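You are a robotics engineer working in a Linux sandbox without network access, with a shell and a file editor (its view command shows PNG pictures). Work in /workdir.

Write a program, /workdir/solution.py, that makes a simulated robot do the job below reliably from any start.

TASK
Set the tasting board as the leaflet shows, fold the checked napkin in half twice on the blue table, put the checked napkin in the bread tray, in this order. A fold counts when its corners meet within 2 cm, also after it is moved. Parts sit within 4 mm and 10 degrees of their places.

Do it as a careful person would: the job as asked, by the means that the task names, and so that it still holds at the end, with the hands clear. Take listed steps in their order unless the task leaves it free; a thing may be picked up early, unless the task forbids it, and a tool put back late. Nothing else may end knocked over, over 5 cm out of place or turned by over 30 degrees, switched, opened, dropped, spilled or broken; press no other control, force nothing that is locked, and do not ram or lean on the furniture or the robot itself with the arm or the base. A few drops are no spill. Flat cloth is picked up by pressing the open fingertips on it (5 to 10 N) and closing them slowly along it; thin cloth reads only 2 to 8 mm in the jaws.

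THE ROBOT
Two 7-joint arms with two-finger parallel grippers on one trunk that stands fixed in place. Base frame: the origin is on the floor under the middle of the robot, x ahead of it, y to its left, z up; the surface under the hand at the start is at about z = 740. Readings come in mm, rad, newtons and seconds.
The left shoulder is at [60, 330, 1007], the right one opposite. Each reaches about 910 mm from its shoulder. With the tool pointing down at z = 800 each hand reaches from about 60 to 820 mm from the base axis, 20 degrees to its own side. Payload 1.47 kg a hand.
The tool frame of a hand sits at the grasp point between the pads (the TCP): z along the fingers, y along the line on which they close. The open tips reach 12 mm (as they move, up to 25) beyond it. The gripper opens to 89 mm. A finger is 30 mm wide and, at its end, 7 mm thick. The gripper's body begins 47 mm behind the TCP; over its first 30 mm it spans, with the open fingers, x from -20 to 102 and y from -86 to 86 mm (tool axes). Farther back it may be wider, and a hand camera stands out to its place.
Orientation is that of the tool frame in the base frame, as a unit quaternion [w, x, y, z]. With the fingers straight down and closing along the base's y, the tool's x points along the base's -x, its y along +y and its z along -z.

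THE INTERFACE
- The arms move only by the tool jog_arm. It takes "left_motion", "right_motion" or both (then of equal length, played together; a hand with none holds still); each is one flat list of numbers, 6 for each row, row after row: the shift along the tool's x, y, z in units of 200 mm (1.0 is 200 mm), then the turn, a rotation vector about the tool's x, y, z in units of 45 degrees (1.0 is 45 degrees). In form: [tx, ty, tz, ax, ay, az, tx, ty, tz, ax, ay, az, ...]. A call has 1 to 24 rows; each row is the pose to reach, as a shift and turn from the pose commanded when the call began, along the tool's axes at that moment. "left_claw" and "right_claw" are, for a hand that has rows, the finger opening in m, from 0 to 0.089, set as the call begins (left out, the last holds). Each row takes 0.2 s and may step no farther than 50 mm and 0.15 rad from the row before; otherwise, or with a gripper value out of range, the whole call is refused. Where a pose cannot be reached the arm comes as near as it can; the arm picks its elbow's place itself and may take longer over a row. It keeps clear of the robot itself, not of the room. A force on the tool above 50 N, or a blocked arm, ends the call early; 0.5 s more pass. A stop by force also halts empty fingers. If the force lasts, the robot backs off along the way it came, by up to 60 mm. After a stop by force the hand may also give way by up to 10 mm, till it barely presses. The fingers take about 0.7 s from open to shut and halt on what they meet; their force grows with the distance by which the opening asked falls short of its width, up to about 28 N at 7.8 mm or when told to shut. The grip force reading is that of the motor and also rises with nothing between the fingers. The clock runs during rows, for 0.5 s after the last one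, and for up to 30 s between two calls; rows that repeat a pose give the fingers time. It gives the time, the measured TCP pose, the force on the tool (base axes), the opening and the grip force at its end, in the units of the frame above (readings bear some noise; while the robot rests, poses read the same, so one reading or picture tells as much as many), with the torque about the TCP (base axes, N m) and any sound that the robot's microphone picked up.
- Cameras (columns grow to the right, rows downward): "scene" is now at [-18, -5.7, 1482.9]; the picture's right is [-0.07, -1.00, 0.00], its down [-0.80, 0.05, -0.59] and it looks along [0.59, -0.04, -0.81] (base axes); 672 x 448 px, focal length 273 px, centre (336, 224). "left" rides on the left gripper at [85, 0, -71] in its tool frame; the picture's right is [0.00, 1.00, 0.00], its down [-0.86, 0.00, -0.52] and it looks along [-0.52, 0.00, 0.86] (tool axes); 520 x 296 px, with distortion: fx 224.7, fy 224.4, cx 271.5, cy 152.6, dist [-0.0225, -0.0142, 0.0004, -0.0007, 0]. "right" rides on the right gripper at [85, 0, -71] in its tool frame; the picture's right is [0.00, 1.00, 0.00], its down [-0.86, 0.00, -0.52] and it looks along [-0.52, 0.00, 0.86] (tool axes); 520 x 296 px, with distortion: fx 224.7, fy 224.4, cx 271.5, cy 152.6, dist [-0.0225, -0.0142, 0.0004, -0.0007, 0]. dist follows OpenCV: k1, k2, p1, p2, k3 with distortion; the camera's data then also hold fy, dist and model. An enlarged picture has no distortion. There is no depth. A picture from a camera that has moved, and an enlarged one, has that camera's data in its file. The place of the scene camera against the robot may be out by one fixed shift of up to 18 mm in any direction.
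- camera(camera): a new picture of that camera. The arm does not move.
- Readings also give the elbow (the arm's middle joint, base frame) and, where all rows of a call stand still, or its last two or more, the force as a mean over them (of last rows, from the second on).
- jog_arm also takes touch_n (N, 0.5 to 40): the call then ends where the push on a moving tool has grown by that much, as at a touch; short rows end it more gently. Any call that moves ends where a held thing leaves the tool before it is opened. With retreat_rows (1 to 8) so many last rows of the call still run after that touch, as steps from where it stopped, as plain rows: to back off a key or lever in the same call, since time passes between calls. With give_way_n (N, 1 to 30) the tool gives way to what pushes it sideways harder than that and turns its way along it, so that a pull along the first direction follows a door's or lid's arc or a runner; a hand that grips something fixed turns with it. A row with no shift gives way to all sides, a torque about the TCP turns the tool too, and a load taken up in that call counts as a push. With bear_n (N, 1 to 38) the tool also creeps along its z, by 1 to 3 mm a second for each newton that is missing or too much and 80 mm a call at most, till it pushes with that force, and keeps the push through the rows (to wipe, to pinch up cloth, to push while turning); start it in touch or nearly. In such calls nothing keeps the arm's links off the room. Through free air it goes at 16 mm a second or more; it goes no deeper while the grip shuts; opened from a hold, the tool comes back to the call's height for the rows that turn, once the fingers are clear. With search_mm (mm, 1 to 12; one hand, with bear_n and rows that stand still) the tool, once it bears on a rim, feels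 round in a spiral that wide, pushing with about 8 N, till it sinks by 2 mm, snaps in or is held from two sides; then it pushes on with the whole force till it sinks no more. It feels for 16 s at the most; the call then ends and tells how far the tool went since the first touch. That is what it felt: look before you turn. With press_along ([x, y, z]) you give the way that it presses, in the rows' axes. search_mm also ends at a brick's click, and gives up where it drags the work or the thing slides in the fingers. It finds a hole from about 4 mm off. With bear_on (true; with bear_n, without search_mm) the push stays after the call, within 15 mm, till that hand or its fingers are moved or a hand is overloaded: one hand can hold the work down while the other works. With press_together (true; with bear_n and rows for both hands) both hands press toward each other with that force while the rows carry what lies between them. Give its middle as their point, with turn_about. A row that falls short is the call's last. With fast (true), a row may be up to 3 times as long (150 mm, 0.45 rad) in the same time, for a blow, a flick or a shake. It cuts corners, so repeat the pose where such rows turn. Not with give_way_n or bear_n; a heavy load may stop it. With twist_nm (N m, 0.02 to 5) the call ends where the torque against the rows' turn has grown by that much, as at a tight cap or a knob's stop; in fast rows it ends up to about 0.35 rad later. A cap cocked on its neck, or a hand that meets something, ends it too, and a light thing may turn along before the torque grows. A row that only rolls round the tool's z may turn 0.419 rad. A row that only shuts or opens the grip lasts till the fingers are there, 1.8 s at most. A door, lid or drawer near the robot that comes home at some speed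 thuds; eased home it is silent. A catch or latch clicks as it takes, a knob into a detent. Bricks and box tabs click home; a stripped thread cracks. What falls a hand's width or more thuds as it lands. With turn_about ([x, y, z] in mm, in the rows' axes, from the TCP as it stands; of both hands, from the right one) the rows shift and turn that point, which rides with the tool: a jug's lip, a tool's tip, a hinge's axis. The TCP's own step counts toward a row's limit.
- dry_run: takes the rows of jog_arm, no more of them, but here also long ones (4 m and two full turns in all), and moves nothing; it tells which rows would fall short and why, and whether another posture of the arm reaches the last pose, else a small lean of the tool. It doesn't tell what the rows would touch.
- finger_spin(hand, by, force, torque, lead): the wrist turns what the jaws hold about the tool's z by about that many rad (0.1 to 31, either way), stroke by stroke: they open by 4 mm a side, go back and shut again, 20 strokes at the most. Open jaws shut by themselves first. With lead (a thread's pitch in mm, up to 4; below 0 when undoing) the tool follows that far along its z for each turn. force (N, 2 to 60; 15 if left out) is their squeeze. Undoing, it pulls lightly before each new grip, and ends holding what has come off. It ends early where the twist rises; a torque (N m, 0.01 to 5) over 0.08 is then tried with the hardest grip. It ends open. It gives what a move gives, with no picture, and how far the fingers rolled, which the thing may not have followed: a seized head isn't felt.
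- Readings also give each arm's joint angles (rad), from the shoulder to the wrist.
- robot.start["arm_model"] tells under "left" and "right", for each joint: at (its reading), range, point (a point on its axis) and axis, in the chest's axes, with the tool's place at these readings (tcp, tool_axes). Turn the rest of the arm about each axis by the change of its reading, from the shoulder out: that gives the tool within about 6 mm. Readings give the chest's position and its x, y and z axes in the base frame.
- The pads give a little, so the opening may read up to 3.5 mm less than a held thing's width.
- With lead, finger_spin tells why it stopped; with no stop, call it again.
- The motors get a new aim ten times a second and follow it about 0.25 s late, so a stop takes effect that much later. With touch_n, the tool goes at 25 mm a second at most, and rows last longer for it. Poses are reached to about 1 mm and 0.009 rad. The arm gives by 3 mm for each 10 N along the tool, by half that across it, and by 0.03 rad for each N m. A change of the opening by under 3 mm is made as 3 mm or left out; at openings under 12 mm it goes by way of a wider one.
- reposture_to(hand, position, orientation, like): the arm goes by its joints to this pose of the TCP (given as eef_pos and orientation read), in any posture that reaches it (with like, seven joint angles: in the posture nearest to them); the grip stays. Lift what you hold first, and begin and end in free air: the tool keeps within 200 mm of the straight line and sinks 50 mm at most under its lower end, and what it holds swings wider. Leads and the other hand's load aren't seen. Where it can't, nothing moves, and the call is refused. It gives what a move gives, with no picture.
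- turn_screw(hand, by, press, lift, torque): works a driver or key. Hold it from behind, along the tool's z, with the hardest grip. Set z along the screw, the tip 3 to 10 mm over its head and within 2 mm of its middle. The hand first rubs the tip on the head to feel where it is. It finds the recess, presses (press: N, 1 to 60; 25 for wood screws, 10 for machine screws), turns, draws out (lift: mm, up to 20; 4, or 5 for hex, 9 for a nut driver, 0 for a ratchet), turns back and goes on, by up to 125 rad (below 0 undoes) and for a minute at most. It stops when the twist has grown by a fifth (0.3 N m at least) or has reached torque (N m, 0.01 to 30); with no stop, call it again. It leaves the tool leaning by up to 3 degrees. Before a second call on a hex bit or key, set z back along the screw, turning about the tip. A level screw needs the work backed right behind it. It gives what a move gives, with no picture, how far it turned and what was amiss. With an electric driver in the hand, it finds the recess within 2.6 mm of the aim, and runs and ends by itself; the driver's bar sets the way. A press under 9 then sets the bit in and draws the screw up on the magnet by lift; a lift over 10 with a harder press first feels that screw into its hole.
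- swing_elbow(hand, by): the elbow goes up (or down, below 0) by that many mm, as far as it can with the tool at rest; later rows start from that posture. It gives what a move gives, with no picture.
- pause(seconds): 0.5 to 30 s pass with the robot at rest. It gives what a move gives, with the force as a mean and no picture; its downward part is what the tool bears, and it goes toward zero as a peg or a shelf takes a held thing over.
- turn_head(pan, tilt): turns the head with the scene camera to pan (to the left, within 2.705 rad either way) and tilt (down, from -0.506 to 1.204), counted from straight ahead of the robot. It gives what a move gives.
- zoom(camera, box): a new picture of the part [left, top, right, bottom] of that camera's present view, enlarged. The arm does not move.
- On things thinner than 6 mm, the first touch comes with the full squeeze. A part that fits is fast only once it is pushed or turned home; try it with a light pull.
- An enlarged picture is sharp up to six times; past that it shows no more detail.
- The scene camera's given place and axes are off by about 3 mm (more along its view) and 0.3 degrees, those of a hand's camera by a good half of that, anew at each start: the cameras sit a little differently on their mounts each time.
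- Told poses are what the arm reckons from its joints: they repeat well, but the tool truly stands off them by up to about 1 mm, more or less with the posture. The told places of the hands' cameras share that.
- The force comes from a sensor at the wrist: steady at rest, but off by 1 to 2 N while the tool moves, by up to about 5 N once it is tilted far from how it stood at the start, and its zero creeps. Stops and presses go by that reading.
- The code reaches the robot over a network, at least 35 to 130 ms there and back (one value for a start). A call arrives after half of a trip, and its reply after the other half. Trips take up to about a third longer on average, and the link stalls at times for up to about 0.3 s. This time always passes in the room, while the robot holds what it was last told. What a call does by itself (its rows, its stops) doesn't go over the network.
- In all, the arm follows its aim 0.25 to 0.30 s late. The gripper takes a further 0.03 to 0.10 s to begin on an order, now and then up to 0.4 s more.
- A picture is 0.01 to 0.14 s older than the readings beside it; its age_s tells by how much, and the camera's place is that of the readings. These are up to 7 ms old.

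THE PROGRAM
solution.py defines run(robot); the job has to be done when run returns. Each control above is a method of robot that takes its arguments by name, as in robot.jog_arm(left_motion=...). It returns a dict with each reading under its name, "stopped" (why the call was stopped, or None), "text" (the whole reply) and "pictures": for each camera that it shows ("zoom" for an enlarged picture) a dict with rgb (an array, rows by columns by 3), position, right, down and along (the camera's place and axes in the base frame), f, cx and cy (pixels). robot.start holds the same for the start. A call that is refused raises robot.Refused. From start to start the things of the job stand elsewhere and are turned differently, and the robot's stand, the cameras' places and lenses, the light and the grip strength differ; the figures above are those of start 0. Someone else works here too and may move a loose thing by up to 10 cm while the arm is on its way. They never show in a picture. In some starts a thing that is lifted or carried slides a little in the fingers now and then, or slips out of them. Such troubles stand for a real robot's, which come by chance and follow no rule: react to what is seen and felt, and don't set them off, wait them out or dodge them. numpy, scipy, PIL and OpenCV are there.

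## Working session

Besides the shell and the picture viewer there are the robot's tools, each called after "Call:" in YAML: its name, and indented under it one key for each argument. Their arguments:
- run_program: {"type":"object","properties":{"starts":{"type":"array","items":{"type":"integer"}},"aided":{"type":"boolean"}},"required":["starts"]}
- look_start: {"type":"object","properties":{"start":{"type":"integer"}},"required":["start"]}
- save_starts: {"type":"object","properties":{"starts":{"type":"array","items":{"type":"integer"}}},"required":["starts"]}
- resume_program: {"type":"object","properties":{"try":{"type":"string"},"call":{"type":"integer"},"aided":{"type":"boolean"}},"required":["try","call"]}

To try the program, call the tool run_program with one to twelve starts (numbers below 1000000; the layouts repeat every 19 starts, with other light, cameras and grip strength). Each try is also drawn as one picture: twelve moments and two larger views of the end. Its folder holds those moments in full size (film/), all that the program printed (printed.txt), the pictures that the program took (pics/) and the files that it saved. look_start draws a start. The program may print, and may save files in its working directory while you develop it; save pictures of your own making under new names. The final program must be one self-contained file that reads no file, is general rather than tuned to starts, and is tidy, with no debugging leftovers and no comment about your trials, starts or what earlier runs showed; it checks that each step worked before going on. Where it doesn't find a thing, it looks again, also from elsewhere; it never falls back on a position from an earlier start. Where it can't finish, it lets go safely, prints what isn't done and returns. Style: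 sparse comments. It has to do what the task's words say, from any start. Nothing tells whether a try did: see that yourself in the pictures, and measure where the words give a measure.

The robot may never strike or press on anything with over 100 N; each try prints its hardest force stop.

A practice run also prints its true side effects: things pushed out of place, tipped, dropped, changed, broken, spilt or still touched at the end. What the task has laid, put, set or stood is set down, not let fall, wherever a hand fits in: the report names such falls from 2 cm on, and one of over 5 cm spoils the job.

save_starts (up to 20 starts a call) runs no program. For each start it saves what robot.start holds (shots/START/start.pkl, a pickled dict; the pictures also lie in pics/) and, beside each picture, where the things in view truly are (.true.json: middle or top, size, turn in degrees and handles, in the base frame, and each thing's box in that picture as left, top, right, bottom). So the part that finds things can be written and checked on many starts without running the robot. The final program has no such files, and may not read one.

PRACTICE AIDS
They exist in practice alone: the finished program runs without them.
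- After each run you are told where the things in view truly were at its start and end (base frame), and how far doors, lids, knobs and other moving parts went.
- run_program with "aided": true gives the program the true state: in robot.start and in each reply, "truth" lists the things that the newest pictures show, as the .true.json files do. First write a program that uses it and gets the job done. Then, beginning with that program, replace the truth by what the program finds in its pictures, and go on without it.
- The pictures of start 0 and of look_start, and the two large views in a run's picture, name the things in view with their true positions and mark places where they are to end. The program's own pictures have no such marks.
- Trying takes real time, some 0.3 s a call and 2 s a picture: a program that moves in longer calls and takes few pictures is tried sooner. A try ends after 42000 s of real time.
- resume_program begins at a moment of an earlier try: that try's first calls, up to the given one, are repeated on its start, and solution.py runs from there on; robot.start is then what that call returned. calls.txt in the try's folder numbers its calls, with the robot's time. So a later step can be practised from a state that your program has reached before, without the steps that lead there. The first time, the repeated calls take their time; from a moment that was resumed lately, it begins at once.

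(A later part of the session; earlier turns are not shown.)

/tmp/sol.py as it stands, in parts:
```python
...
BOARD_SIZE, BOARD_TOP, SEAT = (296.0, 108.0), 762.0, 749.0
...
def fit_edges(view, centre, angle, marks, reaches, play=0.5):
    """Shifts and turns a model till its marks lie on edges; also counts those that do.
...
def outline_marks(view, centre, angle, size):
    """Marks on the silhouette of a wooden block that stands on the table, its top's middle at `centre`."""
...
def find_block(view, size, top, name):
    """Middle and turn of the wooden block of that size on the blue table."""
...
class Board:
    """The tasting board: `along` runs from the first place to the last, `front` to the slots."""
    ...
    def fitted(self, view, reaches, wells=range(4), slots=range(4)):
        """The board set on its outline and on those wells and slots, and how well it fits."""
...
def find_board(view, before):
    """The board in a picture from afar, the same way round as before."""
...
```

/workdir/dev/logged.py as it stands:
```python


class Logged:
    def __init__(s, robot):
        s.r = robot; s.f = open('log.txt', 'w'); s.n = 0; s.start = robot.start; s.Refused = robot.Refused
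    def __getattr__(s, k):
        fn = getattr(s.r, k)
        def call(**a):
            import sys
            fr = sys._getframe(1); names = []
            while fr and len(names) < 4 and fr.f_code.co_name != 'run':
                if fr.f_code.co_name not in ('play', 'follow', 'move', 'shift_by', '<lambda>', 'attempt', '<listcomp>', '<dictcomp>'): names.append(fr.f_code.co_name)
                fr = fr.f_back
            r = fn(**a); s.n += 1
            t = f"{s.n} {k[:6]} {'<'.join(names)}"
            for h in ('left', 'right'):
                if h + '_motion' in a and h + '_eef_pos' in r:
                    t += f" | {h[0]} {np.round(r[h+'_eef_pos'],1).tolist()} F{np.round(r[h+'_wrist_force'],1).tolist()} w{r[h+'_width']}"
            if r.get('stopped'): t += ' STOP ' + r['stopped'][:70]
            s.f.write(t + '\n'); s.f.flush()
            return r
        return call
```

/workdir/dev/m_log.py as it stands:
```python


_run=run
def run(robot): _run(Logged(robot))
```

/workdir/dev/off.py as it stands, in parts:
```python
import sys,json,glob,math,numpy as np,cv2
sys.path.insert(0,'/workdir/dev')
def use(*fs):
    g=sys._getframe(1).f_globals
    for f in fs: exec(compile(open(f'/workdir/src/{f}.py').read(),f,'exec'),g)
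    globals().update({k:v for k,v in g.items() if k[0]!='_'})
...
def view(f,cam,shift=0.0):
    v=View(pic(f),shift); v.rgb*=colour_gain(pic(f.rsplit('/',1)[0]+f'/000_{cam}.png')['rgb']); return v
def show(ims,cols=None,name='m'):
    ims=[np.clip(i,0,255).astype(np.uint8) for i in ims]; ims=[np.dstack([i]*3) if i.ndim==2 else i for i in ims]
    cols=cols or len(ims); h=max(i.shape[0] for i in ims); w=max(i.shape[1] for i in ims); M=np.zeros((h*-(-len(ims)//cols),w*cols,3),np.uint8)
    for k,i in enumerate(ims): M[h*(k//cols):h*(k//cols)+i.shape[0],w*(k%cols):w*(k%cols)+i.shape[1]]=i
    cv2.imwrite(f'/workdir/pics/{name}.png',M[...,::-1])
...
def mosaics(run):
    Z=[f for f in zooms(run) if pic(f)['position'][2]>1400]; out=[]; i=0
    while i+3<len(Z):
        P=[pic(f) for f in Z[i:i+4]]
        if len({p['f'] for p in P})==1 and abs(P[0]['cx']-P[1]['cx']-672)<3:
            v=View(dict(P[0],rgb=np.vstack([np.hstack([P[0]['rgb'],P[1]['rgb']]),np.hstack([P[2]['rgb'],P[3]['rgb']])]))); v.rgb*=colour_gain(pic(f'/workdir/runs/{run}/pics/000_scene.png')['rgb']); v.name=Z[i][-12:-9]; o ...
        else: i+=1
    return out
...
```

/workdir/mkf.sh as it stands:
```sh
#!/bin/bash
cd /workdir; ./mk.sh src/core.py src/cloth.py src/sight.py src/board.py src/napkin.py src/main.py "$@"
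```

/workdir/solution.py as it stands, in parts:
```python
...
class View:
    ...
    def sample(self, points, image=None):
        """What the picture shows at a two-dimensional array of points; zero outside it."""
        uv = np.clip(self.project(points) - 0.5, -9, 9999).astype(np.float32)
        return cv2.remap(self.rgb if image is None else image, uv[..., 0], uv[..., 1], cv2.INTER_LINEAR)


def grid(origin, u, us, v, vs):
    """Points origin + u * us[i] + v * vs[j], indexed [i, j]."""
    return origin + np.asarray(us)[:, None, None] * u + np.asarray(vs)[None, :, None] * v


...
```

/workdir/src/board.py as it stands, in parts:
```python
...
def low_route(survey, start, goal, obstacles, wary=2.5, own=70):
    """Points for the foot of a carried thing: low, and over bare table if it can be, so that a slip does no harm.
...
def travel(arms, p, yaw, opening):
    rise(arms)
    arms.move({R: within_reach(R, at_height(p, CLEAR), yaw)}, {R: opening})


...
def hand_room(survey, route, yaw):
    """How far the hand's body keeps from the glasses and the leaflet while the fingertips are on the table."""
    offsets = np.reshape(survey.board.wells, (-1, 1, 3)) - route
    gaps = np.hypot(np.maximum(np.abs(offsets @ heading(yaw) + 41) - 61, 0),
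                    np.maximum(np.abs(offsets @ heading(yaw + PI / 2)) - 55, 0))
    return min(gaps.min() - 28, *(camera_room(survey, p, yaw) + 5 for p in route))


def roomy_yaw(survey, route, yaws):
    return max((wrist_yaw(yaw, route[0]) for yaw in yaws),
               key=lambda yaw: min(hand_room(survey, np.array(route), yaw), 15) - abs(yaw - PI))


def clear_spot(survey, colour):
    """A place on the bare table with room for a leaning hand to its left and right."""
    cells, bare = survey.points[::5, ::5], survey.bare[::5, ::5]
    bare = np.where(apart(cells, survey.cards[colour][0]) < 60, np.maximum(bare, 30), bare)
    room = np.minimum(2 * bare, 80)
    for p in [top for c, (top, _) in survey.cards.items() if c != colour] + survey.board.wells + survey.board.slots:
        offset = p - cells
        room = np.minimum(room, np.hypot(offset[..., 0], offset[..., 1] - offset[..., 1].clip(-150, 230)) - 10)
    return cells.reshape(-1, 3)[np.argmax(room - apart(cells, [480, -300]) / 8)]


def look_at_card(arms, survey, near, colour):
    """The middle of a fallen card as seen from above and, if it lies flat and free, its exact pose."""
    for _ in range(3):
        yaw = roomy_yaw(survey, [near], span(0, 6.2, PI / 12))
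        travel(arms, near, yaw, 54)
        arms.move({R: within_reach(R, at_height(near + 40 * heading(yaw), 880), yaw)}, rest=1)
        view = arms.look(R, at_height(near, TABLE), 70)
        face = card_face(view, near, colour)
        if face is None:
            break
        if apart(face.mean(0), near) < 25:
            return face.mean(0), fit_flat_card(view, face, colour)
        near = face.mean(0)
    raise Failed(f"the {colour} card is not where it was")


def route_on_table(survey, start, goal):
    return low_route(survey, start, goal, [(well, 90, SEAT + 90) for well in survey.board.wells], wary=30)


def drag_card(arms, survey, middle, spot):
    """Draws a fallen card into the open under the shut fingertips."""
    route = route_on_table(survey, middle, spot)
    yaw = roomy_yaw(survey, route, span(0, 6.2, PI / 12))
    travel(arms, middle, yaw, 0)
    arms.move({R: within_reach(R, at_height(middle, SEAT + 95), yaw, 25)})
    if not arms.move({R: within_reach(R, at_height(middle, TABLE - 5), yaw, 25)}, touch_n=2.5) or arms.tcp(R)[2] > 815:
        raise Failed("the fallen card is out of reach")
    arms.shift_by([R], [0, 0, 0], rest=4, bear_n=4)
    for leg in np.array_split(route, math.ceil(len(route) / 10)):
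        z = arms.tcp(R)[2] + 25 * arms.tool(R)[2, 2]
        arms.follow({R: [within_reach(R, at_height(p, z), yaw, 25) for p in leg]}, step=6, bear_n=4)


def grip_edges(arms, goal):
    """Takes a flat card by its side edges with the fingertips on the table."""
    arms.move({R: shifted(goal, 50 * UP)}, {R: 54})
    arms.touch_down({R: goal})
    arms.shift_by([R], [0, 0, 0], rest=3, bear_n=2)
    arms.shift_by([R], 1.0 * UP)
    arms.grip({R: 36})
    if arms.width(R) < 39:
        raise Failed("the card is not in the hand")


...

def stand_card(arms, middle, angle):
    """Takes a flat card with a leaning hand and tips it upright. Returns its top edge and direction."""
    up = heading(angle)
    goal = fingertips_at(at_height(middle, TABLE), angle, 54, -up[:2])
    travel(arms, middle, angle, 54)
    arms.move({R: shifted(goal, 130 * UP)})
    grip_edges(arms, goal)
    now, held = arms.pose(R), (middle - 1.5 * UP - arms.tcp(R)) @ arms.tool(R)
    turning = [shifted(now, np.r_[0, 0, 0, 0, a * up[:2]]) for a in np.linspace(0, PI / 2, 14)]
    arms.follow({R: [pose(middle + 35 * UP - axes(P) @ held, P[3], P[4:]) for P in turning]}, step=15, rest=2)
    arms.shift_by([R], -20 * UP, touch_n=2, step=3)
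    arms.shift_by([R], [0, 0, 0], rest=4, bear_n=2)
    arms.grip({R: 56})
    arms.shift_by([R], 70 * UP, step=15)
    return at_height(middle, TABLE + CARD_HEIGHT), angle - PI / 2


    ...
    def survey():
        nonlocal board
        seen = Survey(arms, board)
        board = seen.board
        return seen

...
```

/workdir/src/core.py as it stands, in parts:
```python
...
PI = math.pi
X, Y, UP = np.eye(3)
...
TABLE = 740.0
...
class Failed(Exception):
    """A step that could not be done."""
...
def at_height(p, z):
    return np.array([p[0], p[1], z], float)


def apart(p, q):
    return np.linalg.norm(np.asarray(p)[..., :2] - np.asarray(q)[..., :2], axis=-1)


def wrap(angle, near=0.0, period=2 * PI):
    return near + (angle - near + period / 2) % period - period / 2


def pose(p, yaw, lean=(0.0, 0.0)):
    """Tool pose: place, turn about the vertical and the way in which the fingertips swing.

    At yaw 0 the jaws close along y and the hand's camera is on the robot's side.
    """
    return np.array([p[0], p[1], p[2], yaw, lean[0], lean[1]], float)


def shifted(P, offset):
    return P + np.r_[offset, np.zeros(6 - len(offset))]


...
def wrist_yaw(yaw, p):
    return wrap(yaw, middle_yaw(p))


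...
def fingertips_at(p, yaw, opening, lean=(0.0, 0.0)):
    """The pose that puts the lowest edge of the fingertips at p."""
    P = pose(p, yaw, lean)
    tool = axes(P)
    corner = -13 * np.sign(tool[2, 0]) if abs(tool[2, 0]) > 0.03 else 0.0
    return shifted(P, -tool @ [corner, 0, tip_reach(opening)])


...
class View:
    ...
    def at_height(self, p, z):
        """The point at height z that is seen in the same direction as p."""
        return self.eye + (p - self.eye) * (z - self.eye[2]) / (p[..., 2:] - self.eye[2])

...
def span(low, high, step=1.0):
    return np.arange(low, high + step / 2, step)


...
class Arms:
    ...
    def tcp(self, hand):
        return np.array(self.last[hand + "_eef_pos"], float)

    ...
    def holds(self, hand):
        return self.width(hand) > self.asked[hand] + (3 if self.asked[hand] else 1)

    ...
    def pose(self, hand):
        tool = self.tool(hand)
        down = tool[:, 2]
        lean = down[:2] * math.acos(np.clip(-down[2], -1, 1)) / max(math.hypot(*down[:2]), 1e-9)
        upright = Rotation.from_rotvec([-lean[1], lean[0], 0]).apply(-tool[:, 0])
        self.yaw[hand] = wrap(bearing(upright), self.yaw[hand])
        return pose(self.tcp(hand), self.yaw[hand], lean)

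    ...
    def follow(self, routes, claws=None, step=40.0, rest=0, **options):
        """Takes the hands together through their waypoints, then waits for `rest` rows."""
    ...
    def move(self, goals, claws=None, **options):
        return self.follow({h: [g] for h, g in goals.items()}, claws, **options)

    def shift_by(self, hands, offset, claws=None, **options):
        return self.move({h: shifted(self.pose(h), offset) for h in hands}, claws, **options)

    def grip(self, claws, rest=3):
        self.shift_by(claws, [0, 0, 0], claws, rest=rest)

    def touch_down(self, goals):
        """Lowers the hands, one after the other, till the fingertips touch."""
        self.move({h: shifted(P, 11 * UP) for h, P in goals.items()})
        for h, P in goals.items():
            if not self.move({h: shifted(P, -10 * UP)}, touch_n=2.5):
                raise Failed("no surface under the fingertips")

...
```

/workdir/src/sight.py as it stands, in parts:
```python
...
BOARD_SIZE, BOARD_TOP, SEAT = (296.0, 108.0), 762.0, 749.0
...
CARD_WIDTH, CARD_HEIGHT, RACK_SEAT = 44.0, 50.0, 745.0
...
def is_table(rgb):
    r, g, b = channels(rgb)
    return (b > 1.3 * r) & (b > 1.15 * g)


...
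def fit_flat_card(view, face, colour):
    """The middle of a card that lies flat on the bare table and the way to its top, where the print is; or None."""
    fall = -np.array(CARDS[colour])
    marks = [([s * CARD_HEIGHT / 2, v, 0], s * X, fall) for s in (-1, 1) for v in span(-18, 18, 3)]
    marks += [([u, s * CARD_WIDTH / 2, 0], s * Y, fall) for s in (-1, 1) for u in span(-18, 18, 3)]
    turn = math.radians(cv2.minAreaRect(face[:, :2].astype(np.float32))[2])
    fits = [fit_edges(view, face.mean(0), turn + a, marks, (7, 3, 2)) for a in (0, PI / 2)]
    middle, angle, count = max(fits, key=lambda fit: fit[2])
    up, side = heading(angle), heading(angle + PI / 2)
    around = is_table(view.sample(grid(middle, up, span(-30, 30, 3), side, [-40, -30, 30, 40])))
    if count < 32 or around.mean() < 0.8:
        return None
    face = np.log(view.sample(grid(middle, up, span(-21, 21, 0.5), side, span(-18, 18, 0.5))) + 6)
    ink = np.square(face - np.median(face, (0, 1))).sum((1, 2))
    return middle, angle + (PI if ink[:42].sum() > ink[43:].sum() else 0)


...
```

View /workdir/pics/m.png

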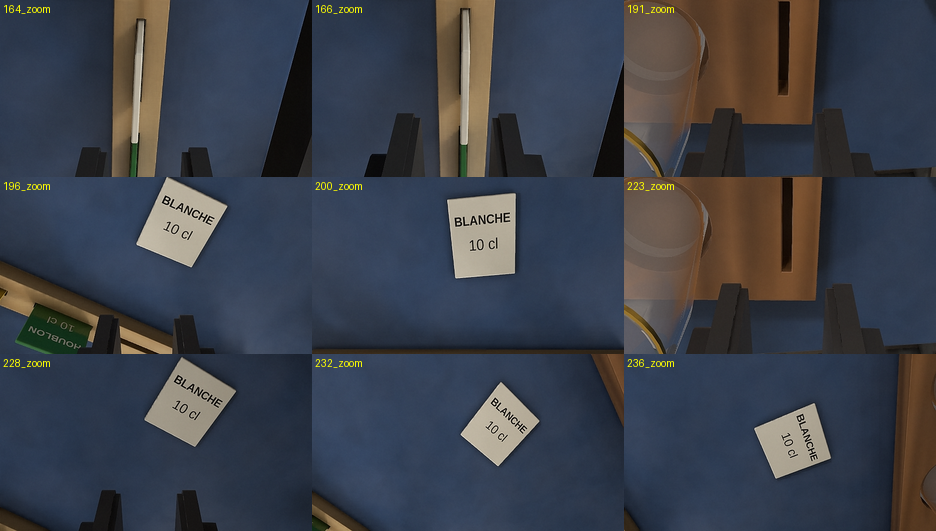

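```bash
cd /workdir && python3 - <<'E'
s=open('src/board.py').read()
old=s[s.index('def roomy_yaw'):s.index('def clear_spot')]
new='''def roomy_yaw(survey, route, wanted=PI, turns=sorted(span(-PI, PI, PI / 12), key=abs)):
    """The yaw `wanted`, turned by the first of `turns` that gives the hand room along the route."""
    return max((wrist_yaw(wanted + turn, route[0]) for turn in turns),
               key=lambda yaw: min(hand_room(survey, np.array(route), yaw), 15))


'''
s=s.replace(old,new)
s=s.replace('roomy_yaw(survey, [near], span(0, 6.2, PI / 12))','roomy_yaw(survey, [near])').replace('roomy_yaw(survey, route, span(0, 6.2, PI / 12))','roomy_yaw(survey, route)')
old=s[s.index('def grip_edges'):s.index('def stand_card')]
new='''def grip_edges(arms, goal, width):
    """Takes a flat card by two edges, so far apart, with the fingertips on the table."""
    arms.move({R: shifted(goal, 50 * UP)}, {R: width + 10})
    arms.touch_down({R: goal})
    arms.shift_by([R], [0, 0, 0], rest=3, bear_n=2)
    arms.shift_by([R], 1.0 * UP)
    arms.grip({R: width - 8})
    if not arms.holds(R):
        raise Failed("the card is not in the hand")


def move_flat_card(arms, survey, flat, yaw, spot):
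    """Carries a flat card to the spot and turns its top as far to the left as the hand has room for."""
    middle, angle = flat
    width = CARD_WIDTH if abs(math.cos(yaw - angle)) > 0.5 else CARD_HEIGHT
    travel(arms, middle, yaw, width + 10)
    grip_edges(arms, fingertips_at(at_height(middle, TABLE), yaw, width + 10), width)
    z, turned = arms.tcp(R)[2], roomy_yaw(survey, [spot], yaw + PI / 2 - angle)
    route = [pose(at_height(p, z + 12), yaw) for p in route_on_table(survey, middle, spot)]
    route += [pose(at_height(spot, z + lift), a) for lift, a in ((32, yaw), (32, turned), (12, turned))]
    arms.follow({R: route}, step=15)
    arms.shift_by([R], -14 * UP, touch_n=2.5)
    arms.grip({R: width + 10})


def lay_card_ready(arms, survey, colour):
    """Brings a fallen card to a clear spot, flat and with its top to the left. Returns its pose."""
    near, spot = survey.cards[colour][0], clear_spot(survey, colour)
    for _ in range(6):
        middle, flat = look_at_card(arms, survey, near, colour)
        if flat and apart(middle, spot) < 15 and abs(wrap(flat[1] - PI / 2)) < 0.15:
            return flat
        yaw = flat and roomy_yaw(survey, [middle], flat[1], (0, PI, PI / 2, -PI / 2))
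        if flat and hand_room(survey, route_on_table(survey, middle, spot), yaw) > 12:
            move_flat_card(arms, survey, flat, yaw, spot)
        else:
            drag_card(arms, survey, middle, spot)
        near = spot
    raise Failed(f"the {colour} card cannot be laid flat")


'''
s=s.replace(old,new)
s=s.replace('    grip_edges(arms, goal)\n','    grip_edges(arms, goal, CARD_WIDTH)\n')
s=s.replace('''        yaw = flat and roomy_yaw(survey, [middle], flat[1], (0, PI, PI / 2, -PI / 2))
        if flat and hand_room(survey, route_on_table(survey, middle, spot), yaw) > 12:
            move_flat_card(arms, survey, flat, yaw, spot)
        else:
            drag_card(arms, survey, middle, spot)
''','''        route = low_route(survey, middle, spot, [(well, 90, SEAT + 90) for well in survey.board.wells], wary=30)
        yaw = flat and roomy_yaw(survey, route, flat[1], (0, PI, PI / 2, -PI / 2))
        if flat and hand_room(survey, route, yaw) > 12:
            move_flat_card(arms, survey, route, flat, yaw)
        else:
            drag_card(arms, survey, route)
''')
s=s.replace('''def route_on_table(survey, start, goal):
    return low_route(survey, start, goal, [(well, 90, SEAT + 90) for well in survey.board.wells], wary=30)


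''','')
s=s.replace('''def drag_card(arms, survey, middle, spot):
    """Draws a fallen card into the open under the shut fingertips."""
    route = route_on_table(survey, middle, spot)
    yaw = roomy_yaw(survey, route)
''','''def drag_card(arms, survey, route):
    """Draws a fallen card into the open under the shut fingertips."""
    middle, yaw = route[0], roomy_yaw(survey, route)
''')
s=s.replace('''def move_flat_card(arms, survey, flat, yaw, spot):
    """Carries a flat card to the spot and turns its top as far to the left as the hand has room for."""
''','''def move_flat_card(arms, survey, route, flat, yaw):
    """Carries a flat card along the route and turns its top as far to the left as the hand has room for."""
''')
s=s.replace('''roomy_yaw(survey, [spot], yaw + PI / 2 - angle)
    route = [pose(at_height(p, z + 12), yaw) for p in route_on_table(survey, middle, spot)]
    route += [pose(at_height(spot, z + lift), a) for lift, a in ((32, yaw), (32, turned), (12, turned))]
    arms.follow({R: route}, step=15)
''','''roomy_yaw(survey, route[-1:], yaw + PI / 2 - angle)
    turn = [pose(at_height(route[-1], z + lift), a) for lift, a in ((32, yaw), (32, turned), (12, turned))]
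    arms.follow({R: [pose(at_height(p, z + 12), yaw) for p in route] + turn}, step=15)
''')
open('src/board.py','w').write(s)
s=open('src/sight.py').read()
print(s[s.index('    around = is_table'):][:200])
E
cat dev/old/../m_resume*.py 2>/dev/null; ls dev; grep -n "zoom" runs/103_start104/calls.txt | sed -n 40,60p | tr '\n' ';'
```

```text
    around = is_table(view.sample(grid(middle, up, span(-30, 30, 3), side, [-40, -30, 30, 40])))
    if count < 32 or around.mean() < 0.8:
        return None
    face = np.log(view.sample(grid(middle
b1.py
b2.py
common.py
dev_sum.py
e1.py
e10.py
e11.py
e12.py
e13.py
e14.py
e2.py
e3.py
e4.py
e5.py
e6.py
e7.py
e8.py
e9.py
f1.py
f2.py
f3.py
f4.py
ik.py
lay.py
lib0.py
lib1.py
lib2.py
logged.py
m_board.py
m_cloth.py
m_flat.py
m_flat2.py
m_kin.py
m_log.py
m_nudge.py
m_park.py
m_peek.py
m_peek2.py
m_scan.py
m_seat.py
m_slip.py
m_tow.py
mont.py
off.py
old
resumed.py
t10.py
t11.py
t3.py
t4.py
t5.py
t6.py
t7.py
t8.py
t9.py
t_cal.py
t_sight.py
t_sight2.py
top.py
tops.py
viz.py
zs.py
164:164 200.0 s zoom;168:168 205.2 s zoom;172:172 208.8 s zoom;185:185 230.2 s zoom;186:186 230.3 s zoom;187:187 230.3 s zoom;188:188 230.4 s zoom;193:193 238.9 s zoom;197:197 243.1 s zoom;201:201 246.2 s zoom;205:205 249.8 s zoom;215:215 272.0 s zoom;227:227 296.4 s zoom;237:237 311.4 s zoom;247:247 325.6 s zoom;259:259 350.2 s zoom;271:271 374.0 s zoom;272:272 374.1 s zoom;273:273 374.1 s zoom;274:274 374.2 s zoom;279:279 381.8 s zoom;
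```

```bash
cd /workdir && python3 - <<'E'
s=open('src/sight.py').read()
s=s.replace('''    around = is_table(view.sample(grid(middle, up, span(-30, 30, 3), side, [-40, -30, 30, 40])))
    if count < 32 or around.mean() < 0.8:
''','''    around = [grid(middle, a, span(-24, 24, 3), b, [-42, -32, 32, 42]) for a, b in ((up, side), (side, up))]
    if count < 32 or min(is_table(view.sample(points)).mean() for points in around) < 0.8:
''')
open('src/sight.py','w').write(s)
E
./mkf.sh dev/logged.py dev/m_log.py; python3 -m pyflakes solution.py 2>&1 | head
```

```text
python3.13: No module named pyflakes
```

Call:
run_program:
  starts: [101,103,104,107,109,110,111,112]

```text
start 101: the program ran to its end; ended at 687 s after 500 calls; force stops 0; side effects: none; picture: runs/106_start101/film.png
truly, at the start (base frame, mm): beer tasting board middle [534.0, -564.0, 751.0], turned -7.0 degrees; tasting glass middle [562.0, -429.0, 784.0], turned 4.0 degrees; wheat beer card middle [320.0, -458.0, 770.0], turned -90.0 degrees; tasting glass middle [243.0, -266.0, 784.0], turned -96.0 degrees; pale beer card middle [320.0, -326.0, 770.0], turned -90.0 degrees; tasting glass middle [271.0, -533.0, 784.0], turned 89.0 degrees; amber beer card middle [320.0, -524.0, 770.0], turned -90.0 degrees; tasting glass middle [387.0, -284.0, 784.0], turned -137.0 degrees; hoppy beer card middle [320.0, -392.0, 770.0], turned -90.0 degrees; checked napkin middle [438.0, -51.0, 740.0], its own corners [[256.0, 139.0, 741.0], [251.0, -223.0, 741.0], [611.0, -235.0, 741.0], [616.0, 128.0, 741.0]], 100% lying open; blue table top [595.0, -80.0, 740.0], turned -90.0 degrees; bread tray top [493.0, 343.0, 745.0], turned -83.0 degrees
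truly, at the end (base frame, mm): beer tasting board middle [535.0, -564.0, 751.0], turned -7.0 degrees; tasting glass middle [572.0, -551.0, 793.0], turned 5.0 degrees; wheat beer card middle [423.0, -590.0, 774.0], turned -7.0 degrees; tasting glass middle [645.0, -561.0, 793.0], turned -96.0 degrees; pale beer card middle [495.0, -599.0, 774.0], turned -8.0 degrees; tasting glass middle [429.0, -533.0, 793.0], turned 88.0 degrees; amber beer card middle [566.0, -608.0, 774.0], turned -7.0 degrees; tasting glass middle [500.0, -544.0, 793.0], turned -138.0 degrees; hoppy beer card middle [637.0, -617.0, 774.0], turned -8.0 degrees; checked napkin middle [491.0, 346.0, 748.0], its own corners [[593.0, 272.0, 747.0], [593.0, 279.0, 748.0], [593.0, 283.0, 753.0], [591.0, 280.0, 746.0]], 26% lying open; blue table top [595.0, -80.0, 740.0], turned -90.0 degrees; bread tray top [493.0, 343.0, 745.0], turned -83.0 degrees; domed lid middle [480.0, 785.0, 748.0], turned -90.0 degrees; strawberry tiramisu cup middle [480.0, 875.0, 770.0], turned -50.0 degrees; bread tray middle [493.0, 343.0, 755.0], turned -83.0 degrees; domed lid middle [570.0, 785.0, 748.0], turned -90.0 degrees
the card does not go into its slot; trying again

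start 103: the program ran to its end; ended at 545 s after 403 calls; force stops 0; side effects: none; picture: runs/106_start103/film.png
truly, at the start (base frame, mm): beer tasting board middle [628.0, -309.0, 751.0], turned -86.0 degrees; tasting glass middle [380.0, -339.0, 784.0], turned -169.0 degrees; wheat beer card middle [320.0, -358.0, 770.0], turned -90.0 degrees; tasting glass middle [457.0, -457.0, 784.0], turned -77.0 degrees; pale beer card middle [320.0, -226.0, 770.0], turned -90.0 degrees; tasting glass middle [507.0, -342.0, 784.0], turned -175.0 degrees; amber beer card middle [320.0, -424.0, 770.0], turned -90.0 degrees; tasting glass middle [262.0, -256.0, 784.0], turned 85.0 degrees; hoppy beer card middle [320.0, -292.0, 770.0], turned -90.0 degrees; checked napkin middle [497.0, 40.0, 740.0], its own corners [[319.0, 234.0, 741.0], [306.0, -128.0, 741.0], [666.0, -148.0, 741.0], [679.0, 215.0, 741.0]], 100% lying open; blue table top [595.0, 20.0, 740.0], turned -90.0 degrees; bread tray top [574.0, 402.0, 745.0], turned -87.0 degrees
truly, at the end (base frame, mm): beer tasting board middle [631.0, -308.0, 751.0], turned -86.0 degrees; tasting glass middle [646.0, -270.0, 793.0], turned -168.0 degrees; wheat beer card middle [582.0, -202.0, 774.0], turned -86.0 degrees; tasting glass middle [655.0, -415.0, 793.0], turned -77.0 degrees; pale beer card middle [589.0, -273.0, 774.0], turned -87.0 degrees; tasting glass middle [649.0, -342.0, 793.0], turned -175.0 degrees; amber beer card middle [594.0, -345.0, 774.0], turned -86.0 degrees; tasting glass middle [641.0, -198.0, 793.0], turned 46.0 degrees; hoppy beer card middle [599.0, -419.0, 774.0], turned -86.0 degrees; checked napkin middle [574.0, 404.0, 749.0], its own corners [[666.0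, 320.0, 747.0], [664.0, 324.0, 748.0], [667.0, 328.0, 750.0], [673.0, 332.0, 746.0]], 25% lying open; blue table top [595.0, 20.0, 740.0], turned -90.0 degrees; bread tray top [574.0, 402.0, 745.0], turned -87.0 degrees; domed lid middle [480.0, 885.0, 748.0], turned -90.0 degrees; bread tray middle [574.0, 402.0, 755.0], turned -87.0 degrees

start 104: the program ran to its end; ended at 578 s after 423 calls; force stops 0; side effects: none; picture: runs/106_start104/film.png
truly, at the start (base frame, mm): beer tasting board middle [585.0, -340.0, 751.0], turned 85.0 degrees; tasting glass middle [462.0, -175.0, 784.0], turned 168.0 degrees; wheat beer card middle [270.0, -308.0, 770.0], turned -90.0 degrees; tasting glass middle [337.0, -490.0, 784.0], turned -4.0 degrees; pale beer card middle [270.0, -176.0, 770.0], turned -90.0 degrees; tasting glass middle [335.0, -360.0, 784.0], turned 42.0 degrees; amber beer card middle [270.0, -374.0, 770.0], turned -90.0 degrees; tasting glass middle [440.0, -444.0, 784.0], turned 89.0 degrees; hoppy beer card middle [270.0, -242.0, 770.0], turned -90.0 degrees; checked napkin middle [441.0, 81.0, 740.0], its own corners [[286.0, 294.0, 741.0], [233.0, -65.0, 741.0], [588.0, -124.0, 741.0], [641.0, 235.0, 741.0]], 100% lying open; blue table top [545.0, 70.0, 740.0], turned -90.0 degrees; bread tray top [476.0, 452.0, 745.0], turned -82.0 degrees; bread tray middle [476.0, 452.0, 755.0], turned -82.0 degrees
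truly, at the end (base frame, mm): beer tasting board middle [585.0, -340.0, 751.0], turned 85.0 degrees; tasting glass middle [578.0, -230.0, 793.0], turned 167.0 degrees; wheat beer card middle [616.0, -451.0, 774.0], turned 85.0 degrees; tasting glass middle [571.0, -301.0, 793.0], turned 1.0 degrees; pale beer card middle [620.0, -379.0, 774.0], turned 85.0 degrees; tasting glass middle [565.0, -374.0, 793.0], turned 39.0 degrees; amber beer card middle [629.0, -307.0, 774.0], turned 85.0 degrees; tasting glass middle [558.0, -445.0, 793.0], turned 92.0 degrees; hoppy beer card middle [635.0, -235.0, 774.0], turned 85.0 degrees; checked napkin middle [474.0, 455.0, 749.0], its own corners [[584.0, 393.0, 747.0], [582.0, 394.0, 748.0], [583.0, 405.0, 754.0], [578.0, 405.0, 746.0]], 26% lying open; blue table top [545.0, 70.0, 740.0], turned -90.0 degrees; bread tray top [476.0, 452.0, 745.0], turned -82.0 degrees; bread tray middle [476.0, 452.0, 755.0], turned -82.0 degrees

start 107: the program ran to its end; ended at 570 s after 404 calls; force stops 0; side effects: none; picture: runs/106_start107/film.png
truly, at the start (base frame, mm): beer tasting board middle [602.0, -334.0, 751.0], turned 88.0 degrees; tasting glass middle [427.0, -155.0, 784.0], turned 2.0 degrees; wheat beer card middle [320.0, -308.0, 770.0], turned -90.0 degrees; tasting glass middle [471.0, -327.0, 784.0], turned 115.0 degrees; pale beer card middle [320.0, -176.0, 770.0], turned -90.0 degrees; tasting glass middle [422.0, -235.0, 784.0], turned -71.0 degrees; amber beer card middle [320.0, -374.0, 770.0], turned -90.0 degrees; tasting glass middle [437.0, -491.0, 784.0], turned 147.0 degrees; hoppy beer card middle [320.0, -242.0, 770.0], turned -90.0 degrees; checked napkin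 middle [449.0, 94.0, 740.0], its own corners [[266.0, 283.0, 741.0], [263.0, -79.0, 741.0], [623.0, -89.0, 741.0], [626.0, 274.0, 741.0]], 100% lying open; blue table top [595.0, 70.0, 740.0], turned -90.0 degrees; bread tray top [488.0, 428.0, 745.0], turned -92.0 degrees
truly, at the end (base frame, mm): beer tasting board middle [601.0, -334.0, 751.0], turned 88.0 degrees; tasting glass middle [582.0, -368.0, 793.0], turned -57.0 degrees; wheat beer card middle [636.0, -443.0, 774.0], turned 87.0 degrees; tasting glass middle [585.0, -298.0, 793.0], turned 115.0 degrees; pale beer card middle [639.0, -371.0, 774.0], turned 87.0 degrees; tasting glass middle [589.0, -225.0, 793.0], turned -71.0 degrees; amber beer card middle [642.0, -300.0, 774.0], turned 87.0 degrees; tasting glass middle [579.0, -441.0, 793.0], turned 148.0 degrees; hoppy beer card middle [645.0, -227.0, 774.0], turned 88.0 degrees; checked napkin middle [487.0, 429.0, 748.0], its own corners [[577.0, 338.0, 747.0], [570.0, 341.0, 749.0], [572.0, 350.0, 753.0], [574.0, 346.0, 746.0]], 26% lying open; blue table top [595.0, 70.0, 740.0], turned -90.0 degrees; bread tray top [488.0, 428.0, 745.0], turned -92.0 degrees; bread tray middle [488.0, 428.0, 755.0], turned -92.0 degrees
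the glass is not where it was; trying again

start 109: the program ran to its end; ended at 595 s after 404 calls; force stops 0; side effects: none; picture: runs/106_start109/film.png
truly, at the start (base frame, mm): beer tasting board middle [657.0, -221.0, 751.0], turned -80.0 degrees; tasting glass middle [494.0, -111.0, 784.0], turned 54.0 degrees; wheat beer card middle [370.0, -258.0, 770.0], turned -90.0 degrees; tasting glass middle [312.0, -174.0, 784.0], turned -94.0 degrees; pale beer card middle [370.0, -125.0, 770.0], turned -90.0 degrees; tasting glass middle [333.0, -453.0, 784.0], turned 179.0 degrees; amber beer card middle [370.0, -324.0, 770.0], turned -90.0 degrees; tasting glass middle [489.0, -415.0, 784.0], turned -59.0 degrees; hoppy beer card middle [370.0, -192.0, 770.0], turned -90.0 degrees; checked napkin middle [507.0, 146.0, 740.0], its own corners [[312.0, 323.0, 741.0], [333.0, -39.0, 741.0], [693.0, -25.0, 741.0], [671.0, 338.0, 741.0]], 100% lying open; blue table top [645.0, 120.0, 740.0], turned -90.0 degrees; bread tray top [541.0, 522.0, 745.0], turned -97.0 degrees; bread tray middle [541.0, 522.0, 755.0], turned -97.0 degrees
truly, at the end (base frame, mm): beer tasting board middle [659.0, -221.0, 751.0], turned -80.0 degrees; tasting glass middle [657.0, -111.0, 793.0], turned 55.0 degrees; wheat beer card middle [601.0, -122.0, 774.0], turned -80.0 degrees; tasting glass middle [669.0, -181.0, 793.0], turned -113.0 degrees; pale beer card middle [614.0, -191.0, 774.0], turned -80.0 degrees; tasting glass middle [681.0, -251.0, 793.0], turned 178.0 degrees; amber beer card middle [626.0, -263.0, 774.0], turned -80.0 degrees; tasting glass middle [695.0, -323.0, 793.0], turned -58.0 degrees; hoppy beer card middle [639.0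, -334.0, 774.0], turned -80.0 degrees; checked napkin middle [544.0, 522.0, 749.0], its own corners [[624.0, 425.0, 747.0], [627.0, 429.0, 747.0], [632.0, 438.0, 751.0], [624.0, 439.0, 746.0]], 26% lying open; blue table top [645.0, 120.0, 740.0], turned -90.0 degrees; bread tray top [541.0, 522.0, 745.0], turned -97.0 degrees; bread tray middle [541.0, 522.0, 755.0], turned -97.0 degrees
the white card is not where it was; trying again

start 110: the program ran to its end; ended at 548 s after 396 calls; force stops 0; side effects: none; picture: runs/106_start110/film.png
truly, at the start (base frame, mm): beer tasting board middle [661.0, -245.0, 751.0], turned -96.0 degrees; tasting glass middle [476.0, -230.0, 784.0], turned 130.0 degrees; wheat beer card middle [370.0, -308.0, 770.0], turned -90.0 degrees; tasting glass middle [459.0, -464.0, 784.0], turned -94.0 degrees; pale beer card middle [370.0, -176.0, 770.0], turned -90.0 degrees; tasting glass middle [503.0, -381.0, 784.0], turned -138.0 degrees; amber beer card middle [370.0, -374.0, 770.0], turned -90.0 degrees; tasting glass middle [366.0, -463.0, 784.0], turned 103.0 degrees; hoppy beer card middle [370.0, -242.0, 770.0], turned -90.0 degrees; checked napkin middle [537.0, 72.0, 741.0], its own corners [[364.0, 270.0, 741.0], [344.0, -92.0, 741.0], [698.0, -112.0, 770.0], [723.0, 243.0, 741.0]], 100% lying open; blue table top [645.0, 70.0, 740.0], turned -90.0 degrees; bread tray top [574.0, 426.0, 745.0], turned -84.0 degrees; leaflet middle [860.0, -248.0, 873.0], turned -86.0 degrees
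truly, at the end (base frame, mm): beer tasting board middle [661.0, -244.0, 751.0], turned -96.0 degrees; tasting glass middle [675.0, -282.0, 793.0], turned 130.0 degrees; wheat beer card middle [632.0, -133.0, 774.0], turned -96.0 degrees; tasting glass middle [682.0, -209.0, 793.0], turned -94.0 degrees; pale beer card middle [625.0, -204.0, 774.0], turned -96.0 degrees; tasting glass middle [668.0, -353.0, 793.0], turned -138.0 degrees; amber beer card middle [618.0, -276.0, 774.0], turned -96.0 degrees; tasting glass middle [686.0, -138.0, 793.0], turned 102.0 degrees; hoppy beer card middle [611.0, -347.0, 774.0], turned -96.0 degrees; checked napkin middle [571.0, 436.0, 750.0], its own corners [[684.0, 371.0, 747.0], [676.0, 382.0, 748.0], [676.0, 391.0, 750.0], [679.0, 378.0, 746.0]], 25% lying open; blue table top [645.0, 70.0, 740.0], turned -90.0 degrees; bread tray top [574.0, 426.0, 745.0], turned -84.0 degrees; bread tray middle [574.0, 426.0, 755.0], turned -84.0 degrees

start 111: the program ran to its end; ended at 509 s after 374 calls; force stops 0; side effects: none; picture: runs/106_start111/film.png
truly, at the start (base frame, mm): beer tasting board middle [588.0, -336.0, 751.0], turned -88.0 degrees; tasting glass middle [470.0, -224.0, 784.0], turned -151.0 degrees; wheat beer card middle [370.0, -358.0, 770.0], turned -90.0 degrees; tasting glass middle [288.0, -329.0, 784.0], turned 54.0 degrees; pale beer card middle [370.0, -226.0, 770.0], turned -90.0 degrees; tasting glass middle [470.0, -486.0, 784.0], turned 116.0 degrees; amber beer card middle [370.0, -424.0, 770.0], turned -90.0 degrees; tasting glass middle [382.0, -516.0, 784.0], turned 156.0 degrees; hoppy beer card middle [370.0, -292.0, 770.0], turned -90.0 degrees; checked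 napkin middle [517.0, 52.0, 740.0], its own corners [[343.0, 249.0, 741.0], [323.0, -113.0, 741.0], [682.0, -139.0, 741.0], [702.0, 224.0, 741.0]], 100% lying open; blue table top [645.0, 20.0, 740.0], turned -90.0 degrees; bread tray top [602.0, 439.0, 745.0], turned -107.0 degrees
truly, at the end (base frame, mm): beer tasting board middle [590.0, -336.0, 751.0], turned -88.0 degrees; tasting glass middle [602.0, -227.0, 793.0], turned -150.0 degrees; wheat beer card middle [546.0, -229.0, 774.0], turned -88.0 degrees; tasting glass middle [605.0, -297.0, 793.0], turned 51.0 degrees; pale beer card middle [549.0, -301.0, 774.0], turned -88.0 degrees; tasting glass middle [612.0, -442.0, 793.0], turned 116.0 degrees; amber beer card middle [552.0, -373.0, 774.0], turned -88.0 degrees; tasting glass middle [609.0, -370.0, 793.0], turned 157.0 degrees; hoppy beer card middle [555.0, -445.0, 774.0], turned -88.0 degrees; checked napkin middle [604.0, 442.0, 748.0], its own corners [[663.0, 328.0, 747.0], [659.0, 333.0, 748.0], [664.0, 341.0, 753.0], [662.0, 335.0, 746.0]], 26% lying open; blue table top [645.0, 20.0, 740.0], turned -90.0 degrees; bread tray top [602.0, 439.0, 745.0], turned -107.0 degrees; bread tray middle [602.0, 439.0, 755.0], turned -107.0 degrees; domed lid middle [530.0, 885.0, 748.0], turned -90.0 degrees

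start 112: the program ran to its end; ended at 444 s after 310 calls; force stops 0; side effects: none; picture: runs/106_start112/film.png
truly, at the start (base frame, mm): beer tasting board middle [696.0, -337.0, 751.0], turned 71.0 degrees; tasting glass middle [493.0, -179.0, 784.0], turned -18.0 degrees; wheat beer card middle [420.0, -358.0, 770.0], turned -90.0 degrees; tasting glass middle [534.0, -323.0, 784.0], turned -154.0 degrees; pale beer card middle [420.0, -225.0, 770.0], turned -90.0 degrees; tasting glass middle [474.0, -523.0, 784.0], turned 129.0 degrees; amber beer card middle [420.0, -424.0, 770.0], turned -90.0 degrees; tasting glass middle [352.0, -210.0, 784.0], turned -144.0 degrees; hoppy beer card middle [420.0, -292.0, 770.0], turned -90.0 degrees; checked napkin middle [563.0, 62.0, 740.0], its own corners [[379.0, 250.0, 741.0], [378.0, -112.0, 741.0], [738.0, -120.0, 741.0], [739.0, 243.0, 741.0]], 100% lying open; blue table top [695.0, 20.0, 740.0], turned -90.0 degrees; bread tray top [591.0, 406.0, 745.0], turned -87.0 degrees
truly, at the end (base frame, mm): beer tasting board middle [696.0, -337.0, 751.0], turned 71.0 degrees; tasting glass middle [716.0, -228.0, 793.0], turned -18.0 degrees; wheat beer card middle [698.0, -452.0, 774.0], turned 70.0 degrees; tasting glass middle [668.0, -366.0, 793.0], turned -154.0 degrees; pale beer card middle [722.0, -383.0, 774.0], turned 70.0 degrees; tasting glass middle [644.0, -432.0, 793.0], turned 129.0 degrees; amber beer card middle [746.0, -315.0, 774.0], turned 71.0 degrees; tasting glass middle [692.0, -296.0, 793.0], turned -146.0 degrees; hoppy beer card middle [420.0, -292.0, 770.0], turned -90.0 degrees; checked napkin middle [563.0, 62.0, 740.0], its own corners [[379.0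, 250.0, 741.0], [378.0, -112.0, 741.0], [738.0, -120.0, 741.0], [739.0, 243.0, 741.0]], 100% lying open; blue table top [695.0, 20.0, 740.0], turned -90.0 degrees; bread tray top [591.0, 406.0, 745.0], turned -87.0 degrees; bread tray middle [591.0, 406.0, 755.0], turned -87.0 degrees
the board is not in sight; trying again
the board is not in sight; trying again
the board is not in sight; trying again
the board is not in sight; trying again
Stopped: the board is not in sight. Not done: set the tasting board, fold the napkin, put the napkin in the tray.
```

```bash
cd /workdir
cat > /tmp/t.py <<'E'
import sys; sys.path.insert(0,'/workdir/dev')
from off import *
use('core','cloth','sight','board','napkin')
M=mosaics('106_start112')
b=None
for v in M:
    try:
        c,a=find_block(v,BOARD_SIZE,BOARD_TOP,'b'); s=f'{c.round()} {math.degrees(a):.0f}'
    except Failed as e: s='noblock'
    if b: bb,n=b.fitted(v,(12,5,2)); s+=f' prior fit {bb.centre.round()} {n}'
    try: b=find_board(v,b)
    except Failed: s+=' FAIL'
    print(v.name,s)
v=M[-1]
pts=grid(751*UP,X,span(900,300,-1),Y,span(0,-650,-1))
show([v.sample(pts)*1.5])
E
python3 /tmp/t.py
```

```text
008 [ 704. -326.  762.] 72
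018 [ 704. -326.  762.] 72 prior fit [ 703. -325.  762.] 324
053 [ 700. -326.  762.] 72 prior fit [ 702. -326.  762.] 273
083 [ 696. -326.  762.] 68 prior fit [ 703. -325.  762.] 229
118 [ 696. -326.  762.] 68 prior fit [ 702. -326.  762.] 182
160 [ 696. -322.  762.] 72 prior fit [ 704. -325.  762.] 106
207 [ 696. -322.  762.] 72 prior fit [ 707. -327.  762.] 34
254 [ 692. -322.  762.] 68 prior fit [ 707. -327.  762.] 34
297 [ 688. -322.  762.] 68 prior fit [ 707. -327.  762.] 32 FAIL
308 [ 688. -322.  762.] 68 prior fit [ 707. -328.  762.] 32 FAIL
319 [ 684. -318.  762.] 72 prior fit [ 707. -326.  762.] 45 FAIL
329 [ 684. -318.  762.] 72 prior fit [ 707. -326.  762.] 35 FAIL
340 [ 684. -318.  762.] 72 prior fit [ 707. -327.  762.] 29 FAIL
```

View /workdir/pics/m.png

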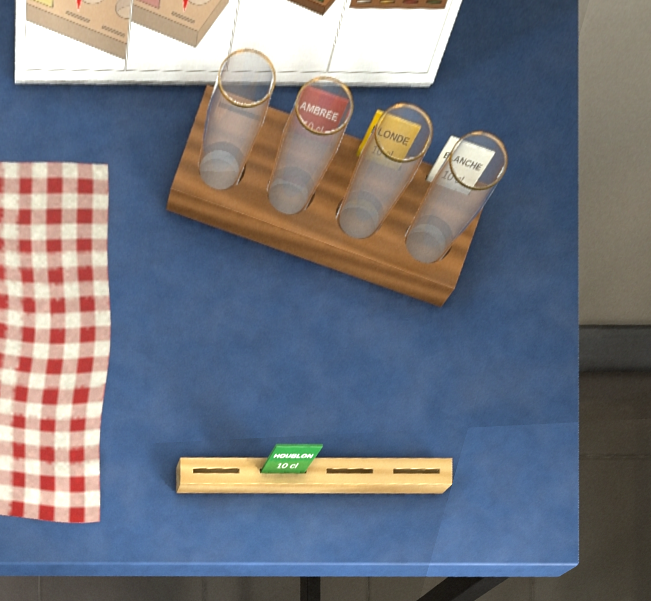

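```bash
cd /workdir && cat > /tmp/t.py <<'E'
import sys; sys.path.insert(0,'/workdir/dev')
from off import *
use('core','cloth','sight','board','napkin')
import glob
for r in sorted(glob.glob('/workdir/runs/10[36]_start*')):
  r=r.split('/')[-1]
  M=mosaics(r)
  b0=find_board(M[0],None); s=r[4:]+' '
  for v in M[1:10]:
    c,a=find_block(v,BOARD_SIZE,BOARD_TOP,'b')
    n0=b0.fitted(v,(12,5,2))[1]
    out=[]
    for g in (Board(c,wrap(a,b0.angle,PI)),b0):
        cc,aa,n=fit_edges(v,g.centre,g.angle,outline_marks(v,g.centre,g.angle,BOARD_SIZE),(12,5,3),1.5)
        out.append((n,apart(cc,b0.centre)))
    n,e=max(out)
    s+=f'{n0}/{n}:{e:.0f} '
  print(s)
E
python3 /tmp/t.py
```

```text
start101 222/84:0 217/100:1 206/79:0 185/75:1 192/83:1 159/76:2 141/71:2 107/70:2 
start102 294/97:0 281/96:0 263/92:0 249/84:0 219/73:0 211/73:0 197/74:0 178/74:0 180/74:0 
start103 239/71:1 253/73:1 251/80:1 234/63:1 225/50:0 209/51:1 184/52:1 163/66:3 
start104 341/104:0 308/98:1 286/89:1 233/78:1 187/67:1 197/68:1 194/67:1 186/68:1 190/68:1 
start105 272/87:1 270/89:1 264/63:1 262/47:0 257/45:0 241/47:0 205/48:0 178/55:1 158/56:1 
start106 275/100:1 273/90:1 256/84:1 255/74:1 251/70:0 238/64:0 218/65:0 195/64:0 183/68:1 
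start107 333/97:1 298/101:0 275/91:1 268/86:0 209/81:1 211/79:0 177/70:1 158/65:1 
start108 339/96:1 311/99:0 276/91:0 234/77:0 196/71:0 174/70:0 145/66:1 134/60:1 
start101 224/85:0 217/82:1 208/77:0 200/73:1 191/83:1 164/77:1 156/78:1 130/73:1 116/70:1 
start103 250/71:1 247/75:1 259/80:0 241/69:0 221/63:0 207/49:2 172/61:4 161/64:4 
start104 348/104:1 312/98:1 272/87:1 244/79:0 183/69:1 159/67:1 152/65:0 130/63:0 
start107 336/97:0 298/101:0 282/91:1 249/87:1 253/85:1 218/81:1 194/78:1 181/74:1 148/63:2 
start109 219/75:1 237/67:1 220/66:1 214/45:0 213/45:0 205/44:0 190/44:1 163/43:1 145/44:1 
start110 260/90:2 246/75:2 243/59:2 233/56:2 223/55:2 179/54:2 179/55:2 156/53:1 
start111 214/74:1 234/74:1 223/71:1 219/60:0 206/49:0 180/48:0 157/48:0 145/46:1 
start112 324/99:1 271/97:0 230/91:0 183/84:0 115/75:0 34/75:0 35/74:0 33/73:0 37/72:0 
```

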